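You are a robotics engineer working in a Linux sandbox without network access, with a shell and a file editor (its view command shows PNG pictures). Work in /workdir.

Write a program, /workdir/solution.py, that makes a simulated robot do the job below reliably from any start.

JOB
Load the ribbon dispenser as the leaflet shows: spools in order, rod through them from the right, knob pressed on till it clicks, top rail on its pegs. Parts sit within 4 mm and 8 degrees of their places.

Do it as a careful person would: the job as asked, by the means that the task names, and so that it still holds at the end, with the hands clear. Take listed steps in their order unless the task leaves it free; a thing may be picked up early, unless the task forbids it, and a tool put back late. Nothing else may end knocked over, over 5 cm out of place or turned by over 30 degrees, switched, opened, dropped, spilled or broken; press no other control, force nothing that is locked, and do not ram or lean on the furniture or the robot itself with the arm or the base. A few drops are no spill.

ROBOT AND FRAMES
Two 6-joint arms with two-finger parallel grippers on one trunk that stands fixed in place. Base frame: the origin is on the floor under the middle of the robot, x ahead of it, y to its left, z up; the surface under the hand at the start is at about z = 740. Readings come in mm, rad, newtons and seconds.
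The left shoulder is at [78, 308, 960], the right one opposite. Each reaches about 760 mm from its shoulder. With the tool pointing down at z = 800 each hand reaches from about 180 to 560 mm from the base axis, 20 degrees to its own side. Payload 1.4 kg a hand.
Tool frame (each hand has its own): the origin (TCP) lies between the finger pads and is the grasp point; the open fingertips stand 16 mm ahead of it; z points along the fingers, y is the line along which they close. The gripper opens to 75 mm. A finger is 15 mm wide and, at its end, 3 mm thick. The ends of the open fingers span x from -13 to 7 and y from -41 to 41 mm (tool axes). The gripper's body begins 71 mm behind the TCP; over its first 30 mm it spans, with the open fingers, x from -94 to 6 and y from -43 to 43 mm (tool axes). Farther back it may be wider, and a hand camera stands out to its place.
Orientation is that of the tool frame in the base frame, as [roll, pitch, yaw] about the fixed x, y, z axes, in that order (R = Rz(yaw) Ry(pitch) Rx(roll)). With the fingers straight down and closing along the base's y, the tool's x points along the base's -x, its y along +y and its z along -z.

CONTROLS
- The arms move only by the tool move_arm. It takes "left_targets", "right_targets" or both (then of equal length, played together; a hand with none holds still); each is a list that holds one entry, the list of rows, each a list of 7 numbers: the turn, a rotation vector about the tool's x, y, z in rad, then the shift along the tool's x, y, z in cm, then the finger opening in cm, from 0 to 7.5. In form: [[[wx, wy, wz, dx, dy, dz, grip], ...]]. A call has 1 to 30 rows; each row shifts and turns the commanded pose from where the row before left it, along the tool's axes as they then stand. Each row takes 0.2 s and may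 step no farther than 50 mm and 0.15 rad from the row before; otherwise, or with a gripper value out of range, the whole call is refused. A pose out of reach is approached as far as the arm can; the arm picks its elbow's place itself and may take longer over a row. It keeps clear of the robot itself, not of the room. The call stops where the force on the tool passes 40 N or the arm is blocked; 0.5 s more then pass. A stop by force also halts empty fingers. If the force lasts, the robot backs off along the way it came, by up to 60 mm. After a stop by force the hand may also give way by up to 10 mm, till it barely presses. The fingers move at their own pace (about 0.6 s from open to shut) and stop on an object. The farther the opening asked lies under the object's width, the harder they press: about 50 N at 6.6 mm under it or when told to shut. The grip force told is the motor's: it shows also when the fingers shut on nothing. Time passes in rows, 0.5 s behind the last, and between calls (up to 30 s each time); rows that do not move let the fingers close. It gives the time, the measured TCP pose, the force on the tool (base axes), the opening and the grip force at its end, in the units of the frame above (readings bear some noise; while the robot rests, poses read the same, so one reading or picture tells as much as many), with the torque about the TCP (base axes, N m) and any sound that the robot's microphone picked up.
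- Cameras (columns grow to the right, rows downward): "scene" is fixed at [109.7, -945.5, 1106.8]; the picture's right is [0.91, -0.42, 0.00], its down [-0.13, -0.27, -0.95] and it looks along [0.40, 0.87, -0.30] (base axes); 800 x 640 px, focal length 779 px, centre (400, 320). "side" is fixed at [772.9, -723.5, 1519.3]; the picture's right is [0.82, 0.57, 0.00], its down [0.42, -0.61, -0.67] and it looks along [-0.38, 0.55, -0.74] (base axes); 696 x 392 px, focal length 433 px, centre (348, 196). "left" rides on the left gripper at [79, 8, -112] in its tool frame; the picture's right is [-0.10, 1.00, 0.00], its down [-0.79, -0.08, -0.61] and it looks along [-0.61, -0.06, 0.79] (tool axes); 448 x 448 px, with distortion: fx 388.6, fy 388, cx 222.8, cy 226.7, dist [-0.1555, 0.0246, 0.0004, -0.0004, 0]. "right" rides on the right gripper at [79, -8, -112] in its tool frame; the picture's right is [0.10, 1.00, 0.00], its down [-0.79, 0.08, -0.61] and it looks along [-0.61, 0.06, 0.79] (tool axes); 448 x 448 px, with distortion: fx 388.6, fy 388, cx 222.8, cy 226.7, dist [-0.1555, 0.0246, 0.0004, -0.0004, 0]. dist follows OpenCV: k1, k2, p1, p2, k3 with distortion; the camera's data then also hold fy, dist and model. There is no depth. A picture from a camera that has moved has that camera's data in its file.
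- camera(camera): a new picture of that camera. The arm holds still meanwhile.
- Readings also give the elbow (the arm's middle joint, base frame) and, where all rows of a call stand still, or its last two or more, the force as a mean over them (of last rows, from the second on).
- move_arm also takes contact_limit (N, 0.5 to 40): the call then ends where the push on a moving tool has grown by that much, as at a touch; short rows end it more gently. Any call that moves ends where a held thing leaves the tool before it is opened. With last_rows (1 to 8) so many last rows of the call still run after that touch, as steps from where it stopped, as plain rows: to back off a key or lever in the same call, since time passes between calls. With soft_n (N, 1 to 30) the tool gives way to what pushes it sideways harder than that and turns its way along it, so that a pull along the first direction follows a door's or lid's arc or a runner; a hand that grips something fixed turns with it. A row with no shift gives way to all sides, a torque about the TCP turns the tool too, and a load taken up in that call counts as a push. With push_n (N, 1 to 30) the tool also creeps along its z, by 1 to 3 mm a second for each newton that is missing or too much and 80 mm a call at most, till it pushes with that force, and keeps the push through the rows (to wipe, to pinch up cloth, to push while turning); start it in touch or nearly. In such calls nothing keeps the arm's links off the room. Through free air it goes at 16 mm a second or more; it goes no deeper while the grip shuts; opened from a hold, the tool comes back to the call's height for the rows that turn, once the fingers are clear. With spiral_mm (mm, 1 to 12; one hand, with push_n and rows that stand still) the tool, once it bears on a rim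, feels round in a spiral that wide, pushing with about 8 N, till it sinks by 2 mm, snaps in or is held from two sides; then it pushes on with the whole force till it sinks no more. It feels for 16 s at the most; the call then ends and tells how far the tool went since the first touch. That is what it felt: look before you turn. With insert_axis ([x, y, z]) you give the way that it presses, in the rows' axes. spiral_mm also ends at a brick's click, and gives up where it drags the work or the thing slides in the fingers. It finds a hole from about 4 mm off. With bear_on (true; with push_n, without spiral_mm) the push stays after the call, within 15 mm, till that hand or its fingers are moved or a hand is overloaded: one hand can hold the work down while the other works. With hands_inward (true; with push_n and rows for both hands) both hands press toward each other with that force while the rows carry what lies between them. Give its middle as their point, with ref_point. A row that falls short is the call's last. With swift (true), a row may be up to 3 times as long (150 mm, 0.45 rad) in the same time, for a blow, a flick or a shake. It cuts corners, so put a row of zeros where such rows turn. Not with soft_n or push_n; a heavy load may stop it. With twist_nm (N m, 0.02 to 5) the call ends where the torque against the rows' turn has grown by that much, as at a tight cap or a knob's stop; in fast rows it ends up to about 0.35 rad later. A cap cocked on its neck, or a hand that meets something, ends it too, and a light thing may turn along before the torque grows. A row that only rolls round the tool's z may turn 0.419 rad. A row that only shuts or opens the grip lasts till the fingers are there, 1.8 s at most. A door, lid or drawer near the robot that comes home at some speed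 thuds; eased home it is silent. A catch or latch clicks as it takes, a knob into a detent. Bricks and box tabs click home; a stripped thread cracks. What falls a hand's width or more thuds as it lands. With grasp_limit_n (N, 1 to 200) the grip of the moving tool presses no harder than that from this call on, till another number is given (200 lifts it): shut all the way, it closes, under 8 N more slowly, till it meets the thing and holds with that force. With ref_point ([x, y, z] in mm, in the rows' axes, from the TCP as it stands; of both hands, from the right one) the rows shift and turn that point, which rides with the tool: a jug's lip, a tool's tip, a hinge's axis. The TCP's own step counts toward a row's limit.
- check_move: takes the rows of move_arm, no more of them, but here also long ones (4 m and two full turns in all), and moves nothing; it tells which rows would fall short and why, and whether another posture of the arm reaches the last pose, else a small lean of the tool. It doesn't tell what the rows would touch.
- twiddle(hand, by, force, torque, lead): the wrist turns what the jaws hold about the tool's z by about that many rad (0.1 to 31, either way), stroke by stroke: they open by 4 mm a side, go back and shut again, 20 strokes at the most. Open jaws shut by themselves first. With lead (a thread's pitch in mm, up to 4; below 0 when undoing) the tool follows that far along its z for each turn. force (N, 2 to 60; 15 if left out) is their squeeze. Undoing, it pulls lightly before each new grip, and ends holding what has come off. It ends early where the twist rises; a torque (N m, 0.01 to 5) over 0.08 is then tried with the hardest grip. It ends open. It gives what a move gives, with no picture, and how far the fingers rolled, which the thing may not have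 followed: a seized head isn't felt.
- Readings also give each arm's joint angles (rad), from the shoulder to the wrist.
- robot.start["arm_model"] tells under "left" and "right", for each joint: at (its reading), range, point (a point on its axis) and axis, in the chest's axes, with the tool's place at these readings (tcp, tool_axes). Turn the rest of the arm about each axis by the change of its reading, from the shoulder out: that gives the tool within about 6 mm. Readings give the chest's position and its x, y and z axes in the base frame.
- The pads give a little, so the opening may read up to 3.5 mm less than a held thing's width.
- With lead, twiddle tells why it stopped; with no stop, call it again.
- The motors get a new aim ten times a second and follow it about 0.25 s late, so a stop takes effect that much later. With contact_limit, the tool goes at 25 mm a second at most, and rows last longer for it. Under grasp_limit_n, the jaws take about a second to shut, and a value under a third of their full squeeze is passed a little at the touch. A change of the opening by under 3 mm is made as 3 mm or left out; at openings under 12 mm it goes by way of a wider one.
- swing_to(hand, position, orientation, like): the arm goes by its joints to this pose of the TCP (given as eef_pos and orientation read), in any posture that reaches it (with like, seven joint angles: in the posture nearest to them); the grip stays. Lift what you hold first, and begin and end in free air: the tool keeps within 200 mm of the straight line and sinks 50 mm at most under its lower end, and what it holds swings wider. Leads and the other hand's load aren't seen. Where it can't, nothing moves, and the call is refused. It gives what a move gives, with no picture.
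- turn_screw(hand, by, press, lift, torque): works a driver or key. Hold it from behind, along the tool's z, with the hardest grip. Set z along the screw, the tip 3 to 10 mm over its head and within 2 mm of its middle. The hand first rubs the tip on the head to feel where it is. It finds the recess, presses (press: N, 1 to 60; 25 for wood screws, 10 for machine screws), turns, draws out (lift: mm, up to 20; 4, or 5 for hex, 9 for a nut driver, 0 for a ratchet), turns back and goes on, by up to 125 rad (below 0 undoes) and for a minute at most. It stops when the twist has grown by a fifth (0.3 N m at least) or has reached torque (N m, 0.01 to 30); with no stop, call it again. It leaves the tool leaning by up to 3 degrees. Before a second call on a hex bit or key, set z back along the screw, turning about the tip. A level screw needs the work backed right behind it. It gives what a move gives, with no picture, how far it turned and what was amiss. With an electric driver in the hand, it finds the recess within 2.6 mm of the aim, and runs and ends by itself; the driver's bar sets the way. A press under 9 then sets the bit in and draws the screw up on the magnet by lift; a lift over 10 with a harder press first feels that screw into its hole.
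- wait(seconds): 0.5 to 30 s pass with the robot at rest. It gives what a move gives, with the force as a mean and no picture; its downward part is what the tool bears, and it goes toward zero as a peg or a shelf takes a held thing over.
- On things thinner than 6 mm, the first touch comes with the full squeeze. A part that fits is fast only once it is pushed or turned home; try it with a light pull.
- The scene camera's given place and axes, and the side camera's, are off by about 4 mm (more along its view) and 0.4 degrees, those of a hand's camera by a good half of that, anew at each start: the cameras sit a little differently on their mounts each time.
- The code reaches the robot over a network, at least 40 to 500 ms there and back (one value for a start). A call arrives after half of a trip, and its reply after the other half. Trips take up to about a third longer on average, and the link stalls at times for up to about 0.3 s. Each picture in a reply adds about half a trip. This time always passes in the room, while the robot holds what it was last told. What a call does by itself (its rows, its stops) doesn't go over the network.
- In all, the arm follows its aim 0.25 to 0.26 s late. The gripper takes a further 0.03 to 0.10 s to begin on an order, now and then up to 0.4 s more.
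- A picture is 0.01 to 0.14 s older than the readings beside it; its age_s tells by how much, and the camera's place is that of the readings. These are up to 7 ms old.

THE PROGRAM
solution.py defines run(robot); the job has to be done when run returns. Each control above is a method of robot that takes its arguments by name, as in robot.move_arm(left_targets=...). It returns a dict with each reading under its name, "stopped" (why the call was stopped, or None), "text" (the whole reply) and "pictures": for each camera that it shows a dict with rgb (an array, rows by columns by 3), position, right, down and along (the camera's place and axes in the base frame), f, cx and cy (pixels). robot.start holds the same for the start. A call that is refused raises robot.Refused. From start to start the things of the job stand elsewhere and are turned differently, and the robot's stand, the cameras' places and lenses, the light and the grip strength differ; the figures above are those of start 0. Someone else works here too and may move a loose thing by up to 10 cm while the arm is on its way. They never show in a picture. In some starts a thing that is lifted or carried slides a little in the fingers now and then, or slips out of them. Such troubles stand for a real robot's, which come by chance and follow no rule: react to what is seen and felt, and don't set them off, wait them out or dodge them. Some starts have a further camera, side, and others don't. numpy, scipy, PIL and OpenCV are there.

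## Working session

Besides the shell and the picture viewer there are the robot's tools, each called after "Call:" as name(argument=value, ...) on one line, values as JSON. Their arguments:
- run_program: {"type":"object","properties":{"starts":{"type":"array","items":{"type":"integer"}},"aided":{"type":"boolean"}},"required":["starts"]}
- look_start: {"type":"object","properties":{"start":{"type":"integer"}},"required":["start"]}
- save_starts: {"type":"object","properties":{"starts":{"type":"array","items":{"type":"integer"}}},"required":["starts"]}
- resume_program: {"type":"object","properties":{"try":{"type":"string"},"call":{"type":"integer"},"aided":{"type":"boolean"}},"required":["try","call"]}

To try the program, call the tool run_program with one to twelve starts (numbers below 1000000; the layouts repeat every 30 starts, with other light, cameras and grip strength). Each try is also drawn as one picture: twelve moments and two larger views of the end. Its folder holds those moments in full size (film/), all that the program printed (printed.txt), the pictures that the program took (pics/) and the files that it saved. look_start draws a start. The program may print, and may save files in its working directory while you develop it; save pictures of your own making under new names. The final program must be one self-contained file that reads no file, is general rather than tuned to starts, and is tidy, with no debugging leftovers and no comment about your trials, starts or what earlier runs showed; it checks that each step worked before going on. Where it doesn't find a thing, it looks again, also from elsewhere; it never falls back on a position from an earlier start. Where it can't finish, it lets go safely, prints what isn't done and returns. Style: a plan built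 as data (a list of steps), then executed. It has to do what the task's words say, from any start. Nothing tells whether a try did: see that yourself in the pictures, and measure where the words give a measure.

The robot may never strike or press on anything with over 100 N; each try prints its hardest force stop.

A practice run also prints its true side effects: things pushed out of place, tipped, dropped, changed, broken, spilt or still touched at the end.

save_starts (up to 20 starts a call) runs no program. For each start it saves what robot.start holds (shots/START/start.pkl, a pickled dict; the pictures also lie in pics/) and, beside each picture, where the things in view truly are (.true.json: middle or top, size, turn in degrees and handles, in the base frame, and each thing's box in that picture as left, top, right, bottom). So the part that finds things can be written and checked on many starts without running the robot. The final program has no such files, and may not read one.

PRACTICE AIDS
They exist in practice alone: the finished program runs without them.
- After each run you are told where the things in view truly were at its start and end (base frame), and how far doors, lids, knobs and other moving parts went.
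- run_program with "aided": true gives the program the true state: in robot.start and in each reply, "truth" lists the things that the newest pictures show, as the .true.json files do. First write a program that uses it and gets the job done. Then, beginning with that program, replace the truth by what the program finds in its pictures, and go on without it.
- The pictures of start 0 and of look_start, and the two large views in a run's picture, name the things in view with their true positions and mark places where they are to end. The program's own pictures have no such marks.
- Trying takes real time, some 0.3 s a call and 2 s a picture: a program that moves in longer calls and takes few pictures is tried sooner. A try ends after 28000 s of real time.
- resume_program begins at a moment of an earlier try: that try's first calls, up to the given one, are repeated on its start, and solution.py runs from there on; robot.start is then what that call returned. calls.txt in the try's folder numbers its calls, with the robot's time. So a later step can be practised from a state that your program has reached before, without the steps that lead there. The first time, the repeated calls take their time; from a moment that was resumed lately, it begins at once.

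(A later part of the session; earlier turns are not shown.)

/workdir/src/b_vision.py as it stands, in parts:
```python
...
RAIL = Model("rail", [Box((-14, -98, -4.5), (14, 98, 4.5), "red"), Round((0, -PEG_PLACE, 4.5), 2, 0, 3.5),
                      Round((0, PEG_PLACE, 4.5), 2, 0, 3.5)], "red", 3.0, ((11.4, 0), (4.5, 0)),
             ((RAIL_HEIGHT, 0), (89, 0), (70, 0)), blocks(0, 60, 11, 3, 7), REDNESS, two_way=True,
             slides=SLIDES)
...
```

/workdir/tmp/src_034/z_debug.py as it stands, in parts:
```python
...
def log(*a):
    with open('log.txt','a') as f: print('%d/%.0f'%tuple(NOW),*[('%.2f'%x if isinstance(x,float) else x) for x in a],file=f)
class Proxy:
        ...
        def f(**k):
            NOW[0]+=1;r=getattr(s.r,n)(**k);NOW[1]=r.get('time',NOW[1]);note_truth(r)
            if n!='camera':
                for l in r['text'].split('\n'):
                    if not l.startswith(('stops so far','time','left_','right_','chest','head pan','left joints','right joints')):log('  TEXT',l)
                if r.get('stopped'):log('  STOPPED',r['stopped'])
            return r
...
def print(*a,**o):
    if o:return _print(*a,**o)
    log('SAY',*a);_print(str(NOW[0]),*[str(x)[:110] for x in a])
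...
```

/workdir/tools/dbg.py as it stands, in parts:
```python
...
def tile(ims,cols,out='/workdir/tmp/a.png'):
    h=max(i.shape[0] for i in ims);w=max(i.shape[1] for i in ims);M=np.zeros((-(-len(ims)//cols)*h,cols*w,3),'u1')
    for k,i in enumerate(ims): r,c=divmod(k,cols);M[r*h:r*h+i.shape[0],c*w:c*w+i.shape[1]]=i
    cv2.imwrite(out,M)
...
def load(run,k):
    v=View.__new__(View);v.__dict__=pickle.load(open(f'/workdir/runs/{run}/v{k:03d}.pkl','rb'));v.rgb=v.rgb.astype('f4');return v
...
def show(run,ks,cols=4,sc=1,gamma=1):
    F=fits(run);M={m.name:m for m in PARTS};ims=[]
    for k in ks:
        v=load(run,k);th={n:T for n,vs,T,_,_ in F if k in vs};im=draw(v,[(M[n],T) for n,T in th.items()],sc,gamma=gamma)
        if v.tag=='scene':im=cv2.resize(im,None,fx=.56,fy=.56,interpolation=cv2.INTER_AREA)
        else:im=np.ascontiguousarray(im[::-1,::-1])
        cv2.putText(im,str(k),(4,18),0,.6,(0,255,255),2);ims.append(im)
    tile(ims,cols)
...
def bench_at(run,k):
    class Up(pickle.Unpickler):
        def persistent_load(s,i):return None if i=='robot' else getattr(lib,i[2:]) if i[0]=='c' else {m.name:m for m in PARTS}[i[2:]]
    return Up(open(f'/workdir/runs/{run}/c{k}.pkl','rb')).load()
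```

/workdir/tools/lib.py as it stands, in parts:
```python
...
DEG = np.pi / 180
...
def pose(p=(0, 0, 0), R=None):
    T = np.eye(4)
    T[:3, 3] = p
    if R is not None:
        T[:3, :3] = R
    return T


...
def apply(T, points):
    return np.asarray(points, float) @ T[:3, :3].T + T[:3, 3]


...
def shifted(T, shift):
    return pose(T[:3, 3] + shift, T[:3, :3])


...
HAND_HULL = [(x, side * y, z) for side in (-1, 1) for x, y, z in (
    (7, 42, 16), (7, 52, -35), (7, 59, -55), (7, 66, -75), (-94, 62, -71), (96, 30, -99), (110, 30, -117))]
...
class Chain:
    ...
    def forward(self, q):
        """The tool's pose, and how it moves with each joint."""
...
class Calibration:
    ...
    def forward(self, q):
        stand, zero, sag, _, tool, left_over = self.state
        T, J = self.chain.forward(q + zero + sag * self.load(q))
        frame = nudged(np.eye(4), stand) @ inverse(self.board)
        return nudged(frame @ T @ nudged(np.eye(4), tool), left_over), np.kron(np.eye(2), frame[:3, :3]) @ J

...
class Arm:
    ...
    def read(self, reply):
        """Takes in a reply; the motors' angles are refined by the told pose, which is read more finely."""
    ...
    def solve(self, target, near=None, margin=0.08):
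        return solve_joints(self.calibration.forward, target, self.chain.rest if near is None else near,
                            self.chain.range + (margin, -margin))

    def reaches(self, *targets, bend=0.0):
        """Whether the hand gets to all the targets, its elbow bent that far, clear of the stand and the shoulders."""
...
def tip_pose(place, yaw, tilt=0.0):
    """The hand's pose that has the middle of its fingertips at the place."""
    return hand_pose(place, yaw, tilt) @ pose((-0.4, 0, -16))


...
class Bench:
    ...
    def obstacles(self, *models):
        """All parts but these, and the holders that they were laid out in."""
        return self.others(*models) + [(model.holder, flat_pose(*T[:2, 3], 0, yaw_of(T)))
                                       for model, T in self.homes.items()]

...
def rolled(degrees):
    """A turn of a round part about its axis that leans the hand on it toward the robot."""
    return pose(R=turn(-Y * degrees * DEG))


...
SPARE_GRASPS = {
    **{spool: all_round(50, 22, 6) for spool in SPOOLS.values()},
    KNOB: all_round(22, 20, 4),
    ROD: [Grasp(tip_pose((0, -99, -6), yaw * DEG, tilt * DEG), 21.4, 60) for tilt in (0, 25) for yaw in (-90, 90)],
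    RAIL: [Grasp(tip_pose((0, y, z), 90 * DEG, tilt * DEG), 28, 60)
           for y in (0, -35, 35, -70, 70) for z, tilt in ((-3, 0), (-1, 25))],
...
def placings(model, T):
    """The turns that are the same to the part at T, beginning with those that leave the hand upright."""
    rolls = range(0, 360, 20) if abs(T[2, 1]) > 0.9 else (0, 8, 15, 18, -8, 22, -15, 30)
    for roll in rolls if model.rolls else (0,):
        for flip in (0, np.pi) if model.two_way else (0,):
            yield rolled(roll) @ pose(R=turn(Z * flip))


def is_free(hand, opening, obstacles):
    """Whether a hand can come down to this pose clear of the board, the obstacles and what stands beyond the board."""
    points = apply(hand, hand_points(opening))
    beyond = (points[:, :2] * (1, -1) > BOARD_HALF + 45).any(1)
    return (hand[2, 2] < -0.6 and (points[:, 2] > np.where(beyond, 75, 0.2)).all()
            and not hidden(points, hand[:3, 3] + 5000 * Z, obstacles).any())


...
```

```bash
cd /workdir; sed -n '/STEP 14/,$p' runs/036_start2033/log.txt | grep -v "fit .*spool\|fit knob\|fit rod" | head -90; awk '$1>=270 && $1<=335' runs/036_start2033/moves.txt
```

```text
282/829 STEP 14 put the rail on its pegs real 1306
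283/833  > lay_ready right rail
287/848  look 60 right True [ 0.8  1.1 -0.7  0.2 -0.2  0.1] creep 0.4 at [ -73. -238.   89.] grip 74.70
287/848   fit rail [ 0.  0.  0. -0.  0. -0.] sup 0.88 merit 0.83 n 180
287/848  > grip right rail
291/860  look 61 right True [ 0.3  0.1  0.3  0.1 -0.   0.2] creep 0.0 at [ -79. -238.   26.] grip 74.70
291/860   fit rail [ 0.  -0.   0.1 -0.   0.   0.1] sup 0.95 merit 0.85 n 189
292/862 SAY put the rail on its pegs: the fingers closed to 0 mm on the rail, not to 28
292/862  > recover put the rail on its pegs
292/862  > free_hands
302/884  look 62 left True [ 0.1  0.1 -0.1 -0.   0.   0. ] creep 0.1 at [-71. 386. 156.] grip 75.00
304/886  look 63 right True [-0.  -0.1  0.2  0.   0.1 -0.1] creep 0.1 at [ -71. -255.  156.] grip 75.00
307/893  look 64 left True [0.3 0.2 0.5 0.  0.1 0.1] creep 0.1 at [  4. 300. 154.] grip 75.00
309/894  look 65 right True [-0.3  0.  -0.   0.1  0.1 -0. ] creep 0.1 at [   4. -300.  154.] grip 75.00
312/901  look 66 left True [ 0.  -0.2 -0.1  0.1  0.1 -0. ] creep 0.1 at [ 49. 255. 154.] grip 75.00
314/903  look 67 right True [ 0.3  0.3  0.2 -0.  -0.   0. ] creep 0.1 at [  50. -256.  155.] grip 75.00
317/907  look 68 left True [ 0.3  0.2 -0.2  0.1  0.1  0.1] creep 0.1 at [ -0. 112. 154.] grip 75.00
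319/909  look 69 right True [-0.3 -0.  -0.2 -0.1  0.1  0. ] creep 0.4 at [  -0. -112.  155.] grip 75.00
320/909  scene 70
320/909   fit dispenser [-0.3  0.5 -0.1  0.  -0.   0.1] sup 0.91 merit 0.64 n 1365
320/909   fit rail [-5.1 -1.4  0.1  0.   0.1 -2.2] sup 0.78 merit 0.66 n 733
321/917  > lay_ready right rail
325/930  look 71 right True [ 0.4 -0.1 -0.5 -0.2 -0.1 -0. ] creep 0.1 at [ -78. -243.   91.] grip 75.00
325/930   fit rail [-0.  -0.2  0.   0.   0.  -0.1] sup 0.72 merit 0.55 n 180
325/930  > grip right rail
329/943  look 72 right True [ 0.3  0.3 -0.1 -0.  -0.1  0.1] creep 0.1 at [ -86. -242.   26.] grip 75.00
329/943   fit rail [0.  0.2 0.1 0.  0.1 0.1] sup 0.79 merit 0.67 n 187
330/945 SAY put the rail on its pegs: the fingers closed to 0 mm on the rail, not to 28
330/945  > recover put the rail on its pegs
330/945  > free_hands
340/966  look 73 left True [ 0.3 -0.2 -0.2 -0.1  0.  -0.2] creep 0.1 at [-70. 385. 156.] grip 75.00
342/968  look 74 right True [0.  0.2 0.2 0.  0.  0. ] creep 0.1 at [ -70. -254.  156.] grip 74.40
345/975  look 75 left True [ 0.2  0.   0.2 -0.  -0.   0. ] creep 0.1 at [  3. 301. 155.] grip 75.00
347/976  look 76 right True [ 0.1  0.   0.   0.1  0.  -0.1] creep 0.2 at [   4. -300.  155.] grip 74.40
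350/983  look 77 left True [-0.2 -0.6 -0.   0.1  0.  -0.2] creep 0.3 at [ 49. 256. 154.] grip 75.00
352/985  look 78 right True [ 0.2  0.  -0.2 -0.   0.1  0. ] creep 0.2 at [  51. -255.  155.] grip 74.40
355/990  look 79 left True [-0.2 -0.2 -0.2  0.1  0.1 -0. ] creep 0.4 at [ -1. 111. 155.] grip 75.00
357/991  look 80 right True [ 0.2 -0.2 -0.2 -0.   0.  -0. ] creep 0.1 at [   1. -111.  155.] grip 74.40
358/991  scene 81
358/991   fit dispenser [ 0.  0. -0.  0. -0.  0.] sup 0.90 merit 0.62 n 1354
358/991   fit rail [ 0.3  0.8  0.   0.1 -0.  -1.4] sup 0.09 merit 0.04 n 735
358/991   FIND rail [-114.6 -240.1    6.8] yaw -0.24 pitch -0.55 sup 0.49 merit 0.37
358/991   FIND rail [35.8 51.4 73.8] yaw 1.69 pitch 1.68 sup 0.15 merit 0.02
361/1012  look 82 left True [ 0.5  0.1  0.2  0.  -0.1  0.2] creep 0.1 at [-138.  211.  165.] grip 75.00
363/1013  look 83 right True [ 0.3 -0.3 -0.2  0.   0.  -0.1] creep 0.1 at [-131. -293.  143.] grip 74.40
366/1018  look 84 left True [ 0.  -0.  -0.2  0.1  0.  -0.1] creep 0.1 at [-48. 386. 153.] grip 75.00
368/1020  look 85 right True [-0.  -0.2  0.1  0.   0.  -0.1] creep 0.1 at [ -46. -386.  154.] grip 74.40
371/1025  look 86 left True [ 0.4  0.6 -0.3 -0.   0.1  0.1] creep 0.0 at [ 53. 158. 155.] grip 75.00
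373/1027  look 87 right True [ 0.1 -0.1  0.1 -0.   0.  -0. ] creep 0.1 at [  54. -156.  155.] grip 74.40
376/1031  look 88 left True [-0.5 -0.3 -0.4 -0.  -0.1 -0.1] creep 0.2 at [-91. 156. 156.] grip 75.00
378/1033  look 89 right True [-0.6  0.7 -0.1 -0.   0.1  0.2] creep 0.2 at [ -91. -155.  155.] grip 74.40
379/1033  scene 90
379/1033   fit rail [-3.9  0.5  0.   0.3 -0.  -2.9] sup 0.14 merit 0.08 n 1406
379/1033   FIND rail [-115.2 -239.8    9.5] yaw -0.01 pitch 0.02 sup 0.52 merit 0.39
379/1033   FIND rail [36.3 22.  69.2] yaw 1.91 pitch 0.50 sup 0.14 merit 0.02
379/1033 SAY put the rail on its pegs: can't find the rail
379/1033  > recover put the rail on its pegs
379/1033  > free_hands
389/1082  look 91 left True [ 0.3  0.2  0.   0.1  0.  -0.1] creep 0.0 at [-70. 386. 156.] grip 75.00
391/1084  look 92 right True [-0.1  0.1  0.3  0.   0.1 -0. ] creep 0.1 at [ -69. -254.  157.] grip 74.40
394/1090  look 93 left True [-0.  -0.   0.2  0.   0.1  0.1] creep 0.0 at [  3. 301. 155.] grip 75.00
396/1092  look 94 right True [-0.1  0.3  0.1  0.  -0.  -0. ] creep 0.1 at [   3. -300.  154.] grip 74.40
399/1099  look 95 left True [-0.1 -0.7  0.1  0.  -0.  -0.1] creep 0.2 at [ 49. 255. 154.] grip 75.00
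401/1101  look 96 right True [ 0.2 -0.2 -0.1  0.   0.1  0. ] creep 0.1 at [  50. -256.  154.] grip 74.40
404/1105  look 97 left True [-0.3 -0.  -0.3  0.   0.  -0. ] creep 0.7 at [ -0. 112. 154.] grip 75.00
406/1107  look 98 right True [-0.   0.1  0.  -0.   0.   0.1] creep 0.1 at [   0. -112.  154.] grip 74.40
407/1107  scene 99
407/1107   fit dispenser [-0.  -0.  -0.1  0.  -0.  -0. ] sup 0.91 merit 0.62 n 1350
407/1107   fit rail [3.1 1.3 0.1 0.1 0.  0.9] sup 0.14 merit 0.05 n 747
407/1107   FIND rail [-114.6 -247.6    6.8] yaw -0.28 pitch -0.67 sup 0.46 merit 0.34
407/1107   FIND rail [34.5 49.5 69.6] yaw 170.85 pitch 1.13 sup 0.13 merit 0.02
410/1129  look 100 left True [-0.1 -0.1  0.2  0.1 -0.1 -0.1] creep 0.1 at [-139.  210.  165.] grip 75.00
412/1130  look 101 right True [ 0.1 -0.  -0.1 -0.1  0.   0. ] creep 0.1 at [-129. -293.  143.] grip 74.40
415/1135  look 102 left True [-0.1 -0.2 -0.1  0.   0.  -0.1] creep 0.0 at [-46. 387. 154.] grip 75.00
417/1137  look 103 right True [-0.1 -0.4  0.   0.  -0.  -0.1] creep 0.1 at [ -47. -389.  156.] grip 74.40
420/1142  look 104 left True [ 0.  -0.1  0.5  0.   0.  -0. ] creep 0.6 at [ 52. 157. 155.] grip 75.00
422/1144  look 105 right True [ 0.2 -0.2  0.2  0.  -0.1 -0.1] creep 0.2 at [  54. -158.  155.] grip 74.40
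425/1148  look 106 left True [ 0.   0.3 -0.2 -0.1 -0.1  0. ] creep 0.0 at [-91. 157. 157.] grip 75.00
427/1150  look 107 right True [-0.1 -0.1 -0.3 -0.1  0.  -0. ] creep 0.1 at [ -90. -155.  156.] grip 74.40
428/1150  scene 108
428/1150   fit rail [3.2 1.3 0.1 0.1 0.  1. ] sup 0.11 merit 0.04 n 1345
428/1150   FIND rail [-115.2 -239.5    9. ] yaw -0.04 pitch 0.02 sup 0.51 merit 0.38
428/1150   FIND rail [35.4 75.5 69.8] yaw 173.50 pitch 0.21 sup 0.11 merit 0.02
428/1150 SAY put the rail on its pegs: can't find the rail
428/1150  > recover put the rail on its pegs
428/1150  > free_hands
438/1200  look 109 left True [ 0.3  0.2  0.2 -0.   0.  -0. ] creep 0.0 at [-71. 385. 156.] grip 75.00
440/1202  look 110 right True [ 0.1  0.4 -0.   0.   0.1  0.1] creep 0.2 at [ -71. -254.  155.] grip 74.40
443/1208  look 111 left True [-0.1  0.1  0.5 -0.  -0.  -0.1] creep 0.1 at [  2. 300. 154.] grip 75.00
445/1210  look 112 right True [-0.1 -0.1  0.1  0.   0.  -0.1] creep 0.2 at [   4. -300.  155.] grip 74.40
270 right 10 [ 0.2  0.9  2.   0.  -0.2 -0.1] F [ 0.8 -0.3 -0.3]
271 left 15 [0.4 0.6 0.4 0.1 0.1 0.4] F [ 0.3 -1.6 -0.8]
274 right 7 [-0.8  0.3  0.5 -0.1  0.1  0.1] F [-1.9 -0.1 -0.7]
275 right 19 [-0.6  0.  -0.3 -0.1  0.1 -0.1] F [-3.6 -0.1  0.2]
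279 right 32 [ 1.1 -0.5 -0.3  0.   0.  -0.2] F [-1.9 -0.6 -1.2]
282 right 12 [ 1.   1.2  1.2 -0.  -0.   0.3] F [ 0.4 -0.6 -0.2]
283 left 15 [-1.1 -0.7 -0.3 -0.   0.2 -0.2] F [-0.3 -0.2 -1. ]
285 right 47 [ 0.1  0.8 -0.3  0.1  0.2 -0.1] F [ 1.1  0.  -0.4]
288 right 28 [ 1.1 -0.3  0.5  0.2 -0.1 -0.1] F [-1.   1.2  0.6]
289 right 19 [ 1.   0.9  0.   0.1 -0.2 -0.2] F [ 0.2 -0.8 -0.3]
295 left 8 [-0.5 -0.3  1.5 -0.  -0.4 -0. ] F [-2.5 -0.4 -0.1]
298 right 8 [ 1.7  0.5  2.  -0.  -0.4 -0. ] F [0.6 0.4 0. ]
299 left 6 [-0.4 -0.3  0.2 -0.1  0.1  0.1] F [0.5 0.3 0. ]
299 right 22 [ 0.   0.9  0.4 -0.   0.3  0.4] F [ 2.5 -1.   0.2]
300 left 20 [-1.  -0.1  0.9 -0.1 -0.1  0. ] F [ 0.5 -0.3  0.9]
300 right 20 [-1.1 -0.4  1.3 -0.3 -0.3  0. ] F [-0.8 -1.3 -0.2]
305 left 20 [-0.8  0.1 -1.  -0.1  0.5 -0. ] F [-0.9 -0.3 -0.7]
305 right 20 [-0.2 -0.1 -0.8  0.1  0.2  0. ] F [ 1.3 -0.2  0.2]
310 left 20 [-0.7 -0.1 -0.3 -0.1  0.5  0.2] F [ 1.3 -0.4 -0.2]
310 right 20 [-0.8 -0.9 -0.5  0.1  0.3 -0.1] F [-0.8 -0.1  0.7]
315 left 10 [-0.5  1.2 -0.7  0.1  0.2  0.1] F [ 0.9 -1.1  0.3]
315 right 10 [ 0.4 -0.6  0.5  0.1  0.  -0.2] F [ 0.6  0.2 -0.7]
321 left 20 [-1.  -0.  -1.  -0.   0.4  0.1] F [ 0.  -0.2 -0.9]
323 right 40 [-0.2 -0.8  1.2 -0.1 -0.  -0.1] F [ 0.3 -1.3  0.2]
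326 right 28 [ 0.5 -0.1  0.7  0.  -0.3  0. ] F [-2.   0.7  0.4]
327 right 19 [-0.8 -0.1  0.7  0.1  0.1  0.2] F [-0.4 -0.4  0.4]
333 left 8 [-0.9 -0.3  0.7  0.1 -0.4  0.2] F [ 0.2  1.  -0.2]
```

View /workdir/runs/036_start2037/film.png

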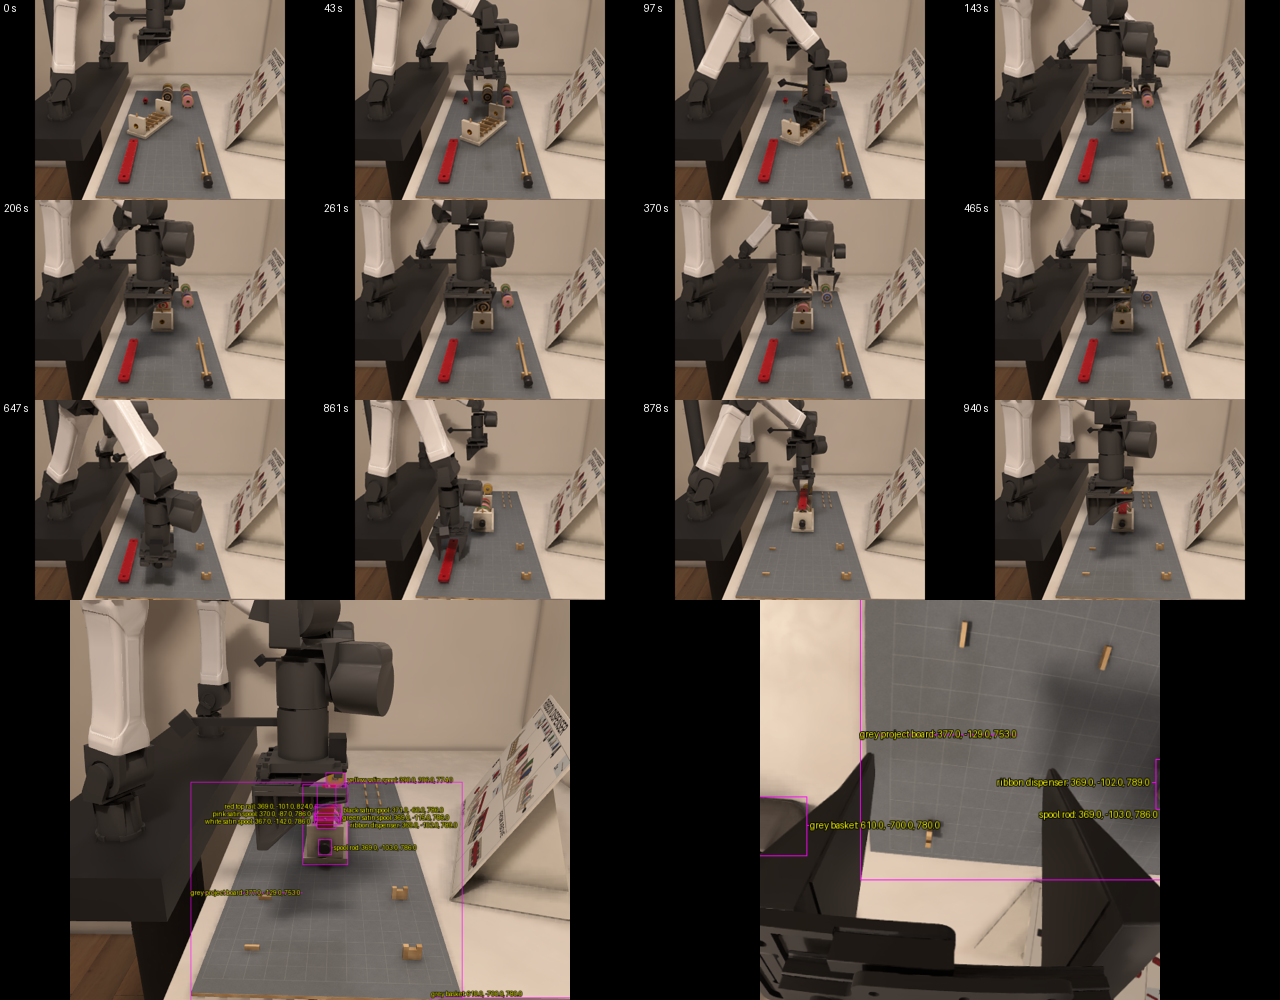

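```bash
cd /workdir/tools; grep -n "look\|STEP" ../runs/036_start2037/log.txt | tail -4; sed -n '/STEP 14/,$p' ../runs/033_start203/log.txt | head -16;  sed -n '/STEP 14/,$p' ../runs/033_start233/log.txt | head -12; cat > /tmp/v5.py <<'E'
from dbg import *
import re
ims=[]
L=open('/workdir/runs/036_start2037/log.txt').read();k=int(re.findall(r'look (\d+) right',L)[-1])
for run,k in (('036_start2037',k),('036_start2033',61),('036_start2033',72),('036_start2033',74),('036_start2033',83),('036_start2033',81)):
    v=load(run,k);im=v.rgb[:,:,::-1].astype('u1')
    ims.append(np.ascontiguousarray(im[::-1,::-1]) if v.tag!='scene' else cv2.resize(im[340:640,100:400],(448,448)))
tile(ims,3)
b=bench_at('036_start2033',14)
print(b.places[RAIL][:3,3],apply(b.board,b.places[RAIL][:3,3]),b.right.shyness)
for k,g in enumerate(SPARE_GRASPS[RAIL]):
    for pl in placings(RAIL,b.places[RAIL]):
        h=b.places[RAIL]@pl@g.T
        q=b.right.solve(h)
        print(k,is_free(h,g.opening,b.obstacles(RAIL)),b.right.reaches(h),b.right.reaches(shifted(h,40*Z)),None if q is None else apply(b.right.chain.forward(q)[0],HAND_HULL)[:,0].min().round(1))
E
PYTHONPATH=.:$PYTHONPATH python3 /tmp/v5.py
```

```text
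254:313/917  look 65 right True [-0.2  0.2  0.2 -0.  -0.   0.1] creep 0.6 at [ -8.  29. 132.] grip 43.10
259:314/917 STEP 15 check the whole real 1409
260:318/928  look 67 left True [-0.1  0.1 -0.6  0.   0.  -0. ] creep 0.2 at [-37. 128. 162.] grip 75.00
261:322/936  look 68 right True [-0.2  0.8 -0.3 -0.1  0.1  0.1] creep 0.5 at [-40. -76. 163.] grip 75.00
337/895 STEP 14 check the whole real 1340
341/906  look 73 left True [-0.   0.1 -0.3  0.  -0.  -0. ] creep 0.1 at [  6.  69. 162.] grip 75.00
345/914  look 74 right True [-0.2  0.4 -0.2  0.   0.   0. ] creep 0.4 at [   6. -135.  161.] grip 75.00
346/918   fit dispenser [ 0.1 -0.2  0.  -0.1 -0.1 -0.1] sup 0.76 merit 0.59 n 467
346/918   fit dispenser [ 0.1 -0.2  0.  -0.1 -0.1 -0.1] sup 0.76 merit 0.59 n 467
346/918   fit knob [-0.3  1.2 -0.  -0.  -0.   0.5] sup 0.82 merit 0.72 n 98
346/918   fit rail [ 0.1  1.2  0.2  0.1  0.1 -0.1] sup 0.92 merit 0.81 n 307
346/918 END real 1354
391/1063 STEP 14 check the whole real 1480
395/1074  look 87 left True [ 0.   0.3 -0.2 -0.   0.   0. ] creep 0.1 at [-11.  84. 162.] grip 74.90
399/1083  look 88 right True [ 0.2 -0.2 -0.3  0.   0.1 -0.1] creep 0.0 at [   8. -117.  162.] grip 74.90
400/1087   fit dispenser [-0.  -0.   0.   0.  -0.1 -0.1] sup 0.80 merit 0.55 n 488
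400/1087   fit dispenser [-0.  -0.   0.   0.  -0.1 -0.1] sup 0.80 merit 0.55 n 488
400/1087   fit knob [-0.5  0.4 -0.   0.   0.  -0.1] sup 0.78 merit 0.68 n 98
400/1087   fit rail [ 0.   0.5  0.1  0.2  0.1 -0. ] sup 0.92 merit 0.86 n 330
400/1087 END real 1493
[ -99.96 -239.95   11.43] [ 213.59 -294.94  757.43] 0.0
0 True False False 145.3
0 True False False 145.9
1 True False False 145.9
1 True False False 146.1
2 True False False 145.8
2 True False False 145.8
3 True False False None
3 True False False None
4 True False False 144.5
4 True False False 145.8
5 True False False 145.8
5 True False False 146.7
6 True False False 146.1
6 True False False 145.5
7 False False False None
7 True False False None
8 True False False 143.6
8 True False False 145.6
9 True False False 145.4
9 True False False 147.0
10 True False True 171.3
10 True False False None
11 True False False None
11 True False True 171.9
12 True True True 178.4
12 True False False None
13 True False False None
13 True True True 178.9
14 True True True 188.7
14 True False False None
15 True False False None
15 True True True 189.2
```

View /workdir/tmp/a.png

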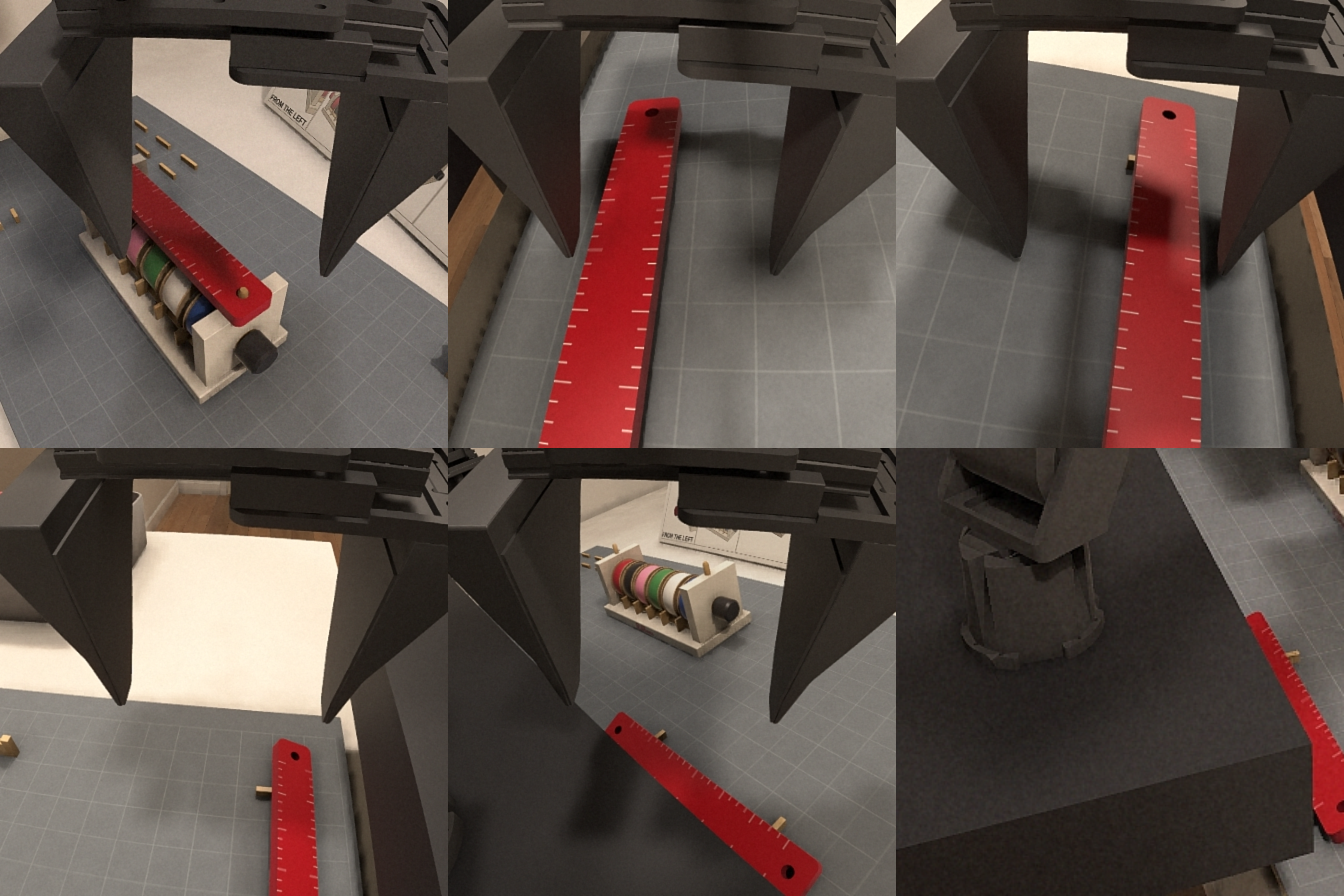

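```bash
cd /workdir/tools; sed -n '/STEP 11/,/recover/p' ../runs/036_start2010/log.txt | cut -c1-150; for r in 033_start203 033_start233; do sed -n '/STEP 13/,/put_down/p' ../runs/$r/log.txt | grep -i "rail\|look\|SAY" | cut -c1-140 | head -14; done; ls ../runs | grep -E "start(23|53|83|113|143|173|203|233|1043)$"; cat > /tmp/v6.py <<'E'
from dbg import *
import os
for run in sorted(glob.glob('/workdir/runs/*')):
    try:n=int(run.split('start')[1])
    except:continue
    if n%30!=23:continue
    run=run.split('/')[-1];cs=[int(f.split('/c')[-1][:-4]) for f in glob.glob(f'/workdir/runs/{run}/c*.pkl')]
    if not cs:continue
    try:b=bench_at(run,max(cs))
    except Exception as e:print(run,e);continue
    P=b.homes[RAIL];out=[]
    for aside,lean in ((17,10),(19,0),(19,3),(19,6),(19,8),(19,10),(19,12)):
        best=0
        for k in (1,-1):
            g=pose(k*aside*X)@rolled(-k*lean)@tip_pose((0,0,-5),90*DEG)
            for pl in placings(RAIL,P):
                q=b.right.solve(P@pl@g)
                if q is not None:best=max(best,apply(b.right.chain.forward(q)[0],HAND_HULL)[:,0].min())
        out.append(best)
    print(run,np.array(out).round(1))
E
PYTHONPATH=.:$PYTHONPATH python3 /tmp/v6.py
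```

```text
203/611 STEP 11 push the rod through real 1070
206/619  look 41 right True [-0.6  0.4 -0.5  0.   0.  -0. ] creep 0.2 at [ 109. -340.   95.] grip 72.80
206/619   fit rod [ 0.3  0.1 -0.   0.  -0.  -0.2] sup 0.79 merit 0.71 n 80
206/619  > grip right rod
213/644  look 42 right True [-0.1 -0.2 -0.1 -0.   0.   0. ] creep 0.2 at [ 109. -340.   26.] grip 49.90
213/644   fit rod [-0.3 -0.2  0.  -0.  -0.   0.2] sup 0.73 merit 0.63 n 82
214/646   at rod 110.00 [ 138.74 -205.27   23.85] [ 4.9 -3.9  0.9]
218/655  look 43 left True [-1.3  2.6 -3.3  0.2  0.3 -0.1] creep 2.7 at [-88.   2. 152.] grip 75.00
218/655   fit dispenser [ 0.1  0.1  0.   0.  -0.   0.1] sup 0.85 merit 0.58 n 189
218/655   fit dispenser [ 0.1  0.1  0.   0.  -0.   0.1] sup 0.85 merit 0.58 n 189
221/666   at rod 110.00 [  -0.77 -116.22   40.41] [-3.  2.  0.]
223/667  look 44 right True [ 0.3 -1.3  0.4 -0.1 -0.1 -0. ] creep 0.7 at [ -26. -254.   47.] grip 20.80
225/669  look 45 left True [-0.2  0.1  0.3 -0.1 -0.  -0. ] creep 0.4 at [-89.   2. 153.] grip 75.00
226/669  scene 46
226/669   fit rod [ 0.2  0.4  0.4  0.2  0.  -0.2] sup 0.75 merit 0.70 n 265
226/669   fit dispenser [-0.1  0.1  0.   0.  -0.   0. ] sup 0.81 merit 0.54 n 196
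226/669   fit dispenser [-0.1  0.1  0.   0.  -0.   0. ] sup 0.81 merit 0.54 n 196
226/669   at rod 110.00 [   0.39 -117.24   41.29] [-0.5  0.7 -0.6]
228/678   at rod 110.00 [ -0.46 -97.63  40.42] [ 0.4 -0.6  0.3]
228/678   at rod 110.00 [ -0.46 -97.63  40.42] [ 0.4 -0.6  0.3]
228/678   at rod 110.00 [ -0.46 -97.63  40.42] [ 0.4 -0.6  0.3]
228/678   at rod 110.00 [ -0.46 -97.63  40.42] [ 0.4 -0.6  0.3]
228/678   at rod 110.00 [ -0.46 -97.63  40.42] [ 0.4 -0.6  0.3]
229/684   at rod 110.00 [  4.16 -82.66  30.62] [ 0.2 -1.7  0.2]
232/692  look 47 left True [ 0.2 -1.2  0.3 -0.1 -0.  -0. ] creep 0.8 at [-46. 187. 140.] grip 75.00
232/692   fit dispenser [ 3.3 -1.3  0.  -0.  -0.   1.8] sup 0.41 merit 0.22 n 292
232/692   fit dispenser [ 3.3 -1.3  0.  -0.  -0.   1.8] sup 0.41 merit 0.22 n 292
232/692   FIND dispenser [-31.5  86.6   0. ] yaw 174.54 pitch 0.03 sup 0.24 merit 0.09
232/692   FIND dispenser [0. 0. 0.] yaw -0.00 pitch 0.00 sup 0.00 merit 0.00
232/692 SAY push the rod through: the dispenser isn't where it was seen
232/692  > recover push the rod through
288/792 STEP 13 put the rail on its pegs real 1252
289/796  > lay_ready right rail
293/808  look 59 right True [ 0.9  0.6 -0.3  0.1 -0.3  0.1] creep 0.1 at [ -74. -240.   90.] grip 74.60
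293/808   fit rail [-0.  -0.   0.1  0.   0.1 -0. ] sup 0.79 merit 0.74 n 180
293/808  > grip right rail
297/816  look 60 right True [ 0.3  0.6 -0.5  0.1 -0.1  0.1] creep 0.1 at [ -79. -239.   25.] grip 74.60
297/816   fit rail [ 0.  -0.1  0.1 -0.   0.   0.1] sup 0.95 merit 0.85 n 183
270/762 STEP 13 put the rail on its pegs real 1230
271/766  > lay_ready right rail
275/778  look 58 right True [ 1.1  0.6 -0.4  0.  -0.3  0.2] creep 0.0 at [ -73. -239.   90.] grip 74.60
275/778   fit rail [ 0.  -0.1  0.1  0.   0.1 -0. ] sup 0.77 merit 0.72 n 180
275/778  > grip right rail
279/787  look 59 right True [ 0.2 -0.1 -0.1  0.1 -0.1  0. ] creep 0.1 at [ -79. -239.   25.] grip 74.60
279/787   fit rail [-0.  -0.1  0.1 -0.   0.1  0.1] sup 0.96 merit 0.86 n 182
010_start23
027_start53
028_start83
029_start83
030_start83
031_start113
031_start143
031_start173
032_start113
033_start203
033_start233
034_start1043
035_start1043Traceback (most recent call last):
  File "/tmp/v6.py", line 11, in <module>
    P=b.homes[RAIL];out=[]
      ~~~~~~~^^^^^^
KeyError: Model(name='rail', shapes=[Box(low=(-14, -98, -4.5), high=(14, 98, 4.5), colour='red', drawn=True), Round(centre=(0, -85.5, 4.5), axis=2, length=0, radius=3.5, colour=None, end_radius=None, rims=(-1, 1), drawn=True), Round(centre=(0, 85.5, 4.5), axis=2, length=0, radius=3.5, colour=None, end_radius=None, rims=(-1, 1), drawn=True)], colour='red', spacing=3.0, rests=((11.4, 0), (4.5, 0)), perches=((78.5, 0), (89, 0), (70, 0)), holder=[Box(low=(-11, -63, 0), high=(11, -57, 7), colour=None, drawn=True), Box(low=(-11, 57, 0), high=(11, 63, 7), colour=None, drawn=True)], channels=array([[ 1. ],
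       [-0.5],
       [-0.5]], dtype=float32), turn_step=0.20943951023931956, turn_span=3.141592653589793, rolls=False, two_way=True, slides=(-16, -7, 7, 16))
```

```bash
cd /workdir/tools; sed -n '/STEP 11/,/STEP 12/p' ../runs/036_start2010/log.txt | sed -n '/recover/,$p' | grep -v "look\|at rod" | cut -c1-150 | head -24; awk '$1>=205 && $1<=236' ../runs/036_start2010/moves.txt; sed -i 's/^    P=b.homes\[RAIL\];out=\[\]/    if RAIL not in b.homes:continue\n    P=b.homes[RAIL];out=[]/' /tmp/v6.py; PYTHONPATH=.:$PYTHONPATH python3 /tmp/v6.py; PYTHONPATH=.:$PYTHONPATH python3 -c "
from dbg import *
show('036_start2010',[44,45,46,47,55,56],3)"
```

```text
232/692  > recover push the rod through
232/692  > free_hands
241/707  scene 49
241/707   fit rod [ 0.  -0.4  0.5  0.4  0.   0. ] sup 0.66 merit 0.58 n 118
241/707  > put_down right
267/757  scene 58
267/757   fit dispenser [ 1.3  7.6  0.6  0.  -0.1  0.7] sup 0.65 merit 0.47 n 1659
267/757   fit rod [ 1.3 -0.5 -0.2 -0.1  0.  -0.3] sup 0.86 merit 0.74 n 650
267/757   fit rail [ 0.  0. -0. -0. -0.  0.] sup 0.83 merit 0.77 n 858
267/757   fit yellow spool [-0.1  0.   0.2 -0.1  0.  -0.1] sup 0.85 merit 0.76 n 504
267/757   fit knob [-0.   0.  -0.  -0.  -0.  -0.2] sup 0.84 merit 0.74 n 385
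272/779   fit rod [ 0.2  0.2  0.  -0.   0.  -0.1] sup 0.85 merit 0.77 n 81
272/779  > grip right rod
279/804   fit rod [-0.2  0.2  0.  -0.   0.   0.1] sup 0.75 merit 0.64 n 81
284/815   fit dispenser [-0.2  3.2  0.  -0.   0.  -0.1] sup 0.77 merit 0.51 n 158
284/815   fit dispenser [-0.2  3.2  0.  -0.   0.  -0.1] sup 0.77 merit 0.51 n 158
291/825  scene 64
291/825   fit rod [-0.1 -0.3 -2.7 -0.1 -0.   0.1] sup 0.79 merit 0.73 n 297
291/825   fit dispenser [ 0.1 -0.  -0.   0.  -0.   0.1] sup 0.82 merit 0.60 n 152
291/825   fit dispenser [ 0.1 -0.  -0.   0.  -0.   0.1] sup 0.82 merit 0.60 n 152
296/842   fit dispenser [ 0.2 -0.7 -0.  -0.2 -0.1  0. ] sup 0.79 merit 0.60 n 273
296/842   fit dispenser [ 0.2 -0.7 -0.  -0.2 -0.1  0. ] sup 0.79 merit 0.60 n 273
300/852   fit dispenser [ 0.  -0.  -0.  -0.2 -0.1  0. ] sup 0.83 merit 0.58 n 272
300/852   fit dispenser [ 0.  -0.  -0.  -0.2 -0.1  0. ] sup 0.83 merit 0.58 n 272
207 right 28 [ 0.4  0.6  1.7  0.   0.  -0.1] F [-6.   3.5 -0.5]
208 right 19 [ 2.1 -0.3  5.  -0.2 -0.4  0.2] F [-0.6  0.1  0.2]
209 right 17 [-2.5  0.7 -3.9  0.3  0.5  0. ] F [-6.   4.1  0.4]
210 right 17 [-2.   1.1 -2.   0.   0.1  0. ] F [ 1.3 -0.5 -1. ]
211 right 17 [-0.6  0.7 -1.8  0.1  0.2  0. ] F [-1.6  0.2 -0.8]
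215 right 15 [-1.7 -1.8  0.  -0.1 -0.1 -0.2] F [-0.1  0.4 -1.2]
216 left 17 [ 1.5  0.6 -3.9  0.3  0.3 -0. ] F [ 2.5 -5.6  0.4]
219 right 9 [-2.4 -0.1 -1.2  0.2  0.3 -0.1] F [-1.7  1.   0.5]
220 right 17 [ 1.7  0.2 -0.3  0.  -0.  -0. ] F [-1.2  1.2 -0.5]
221 right 17 [-0.1  0.4 -0.1  0.   0.2  0.1] F [-3.  2.  0.]
227 right 21 [-1.1 -0.3 -0.4  0.  -0.  -0.1] F [ 0.4 -0.6  0.3]
228 left 11 [ 1.1  1.1  2.6 -0.4 -0.1  0.1] F [ 0.2  0.3 -0.3]
229 right 27 [  2.2 -12.1  -0.1  -2.7  -0.6  -0.5] F [ 0.2 -1.7  0.2]
230 right 30 [ 0.4 -2.2 -1.  -0.5 -0.2 -0.2] F [ 0.7 -0.3  0.2]
235 left 9 [ 1.5 -1.4  1.8 -0.2 -0.2 -0.1] F [ 0.7 -2.4  1.5]
028_start83 [178.4 165.1 169.5 174.1 177.2 180.4 183.6]
031_start113 [179.  165.6 170.  174.6 177.8 181.  184.2]
031_start143 [179.5 166.1 170.5 175.1 178.3 181.5 184.7]
031_start173 [178.6 165.4 169.8 174.3 177.5 180.6 183.8]
032_start113 [178.1 164.9 169.3 173.8 176.9 180.1 183.3]
033_start203 [178.4 165.2 169.6 174.1 177.2 180.4 183.6]
033_start233 [178.4 165.4 169.7 174.2 177.3 180.4 183.6]
034_start1043 [179.2 165.8 170.3 174.9 178.  181.2 184.5]
035_start1043 [179.2 165.8 170.3 174.9 178.  181.2 184.4]
036_start2033 [178.4 165.  169.5 174.1 177.2 180.4 183.6]
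```

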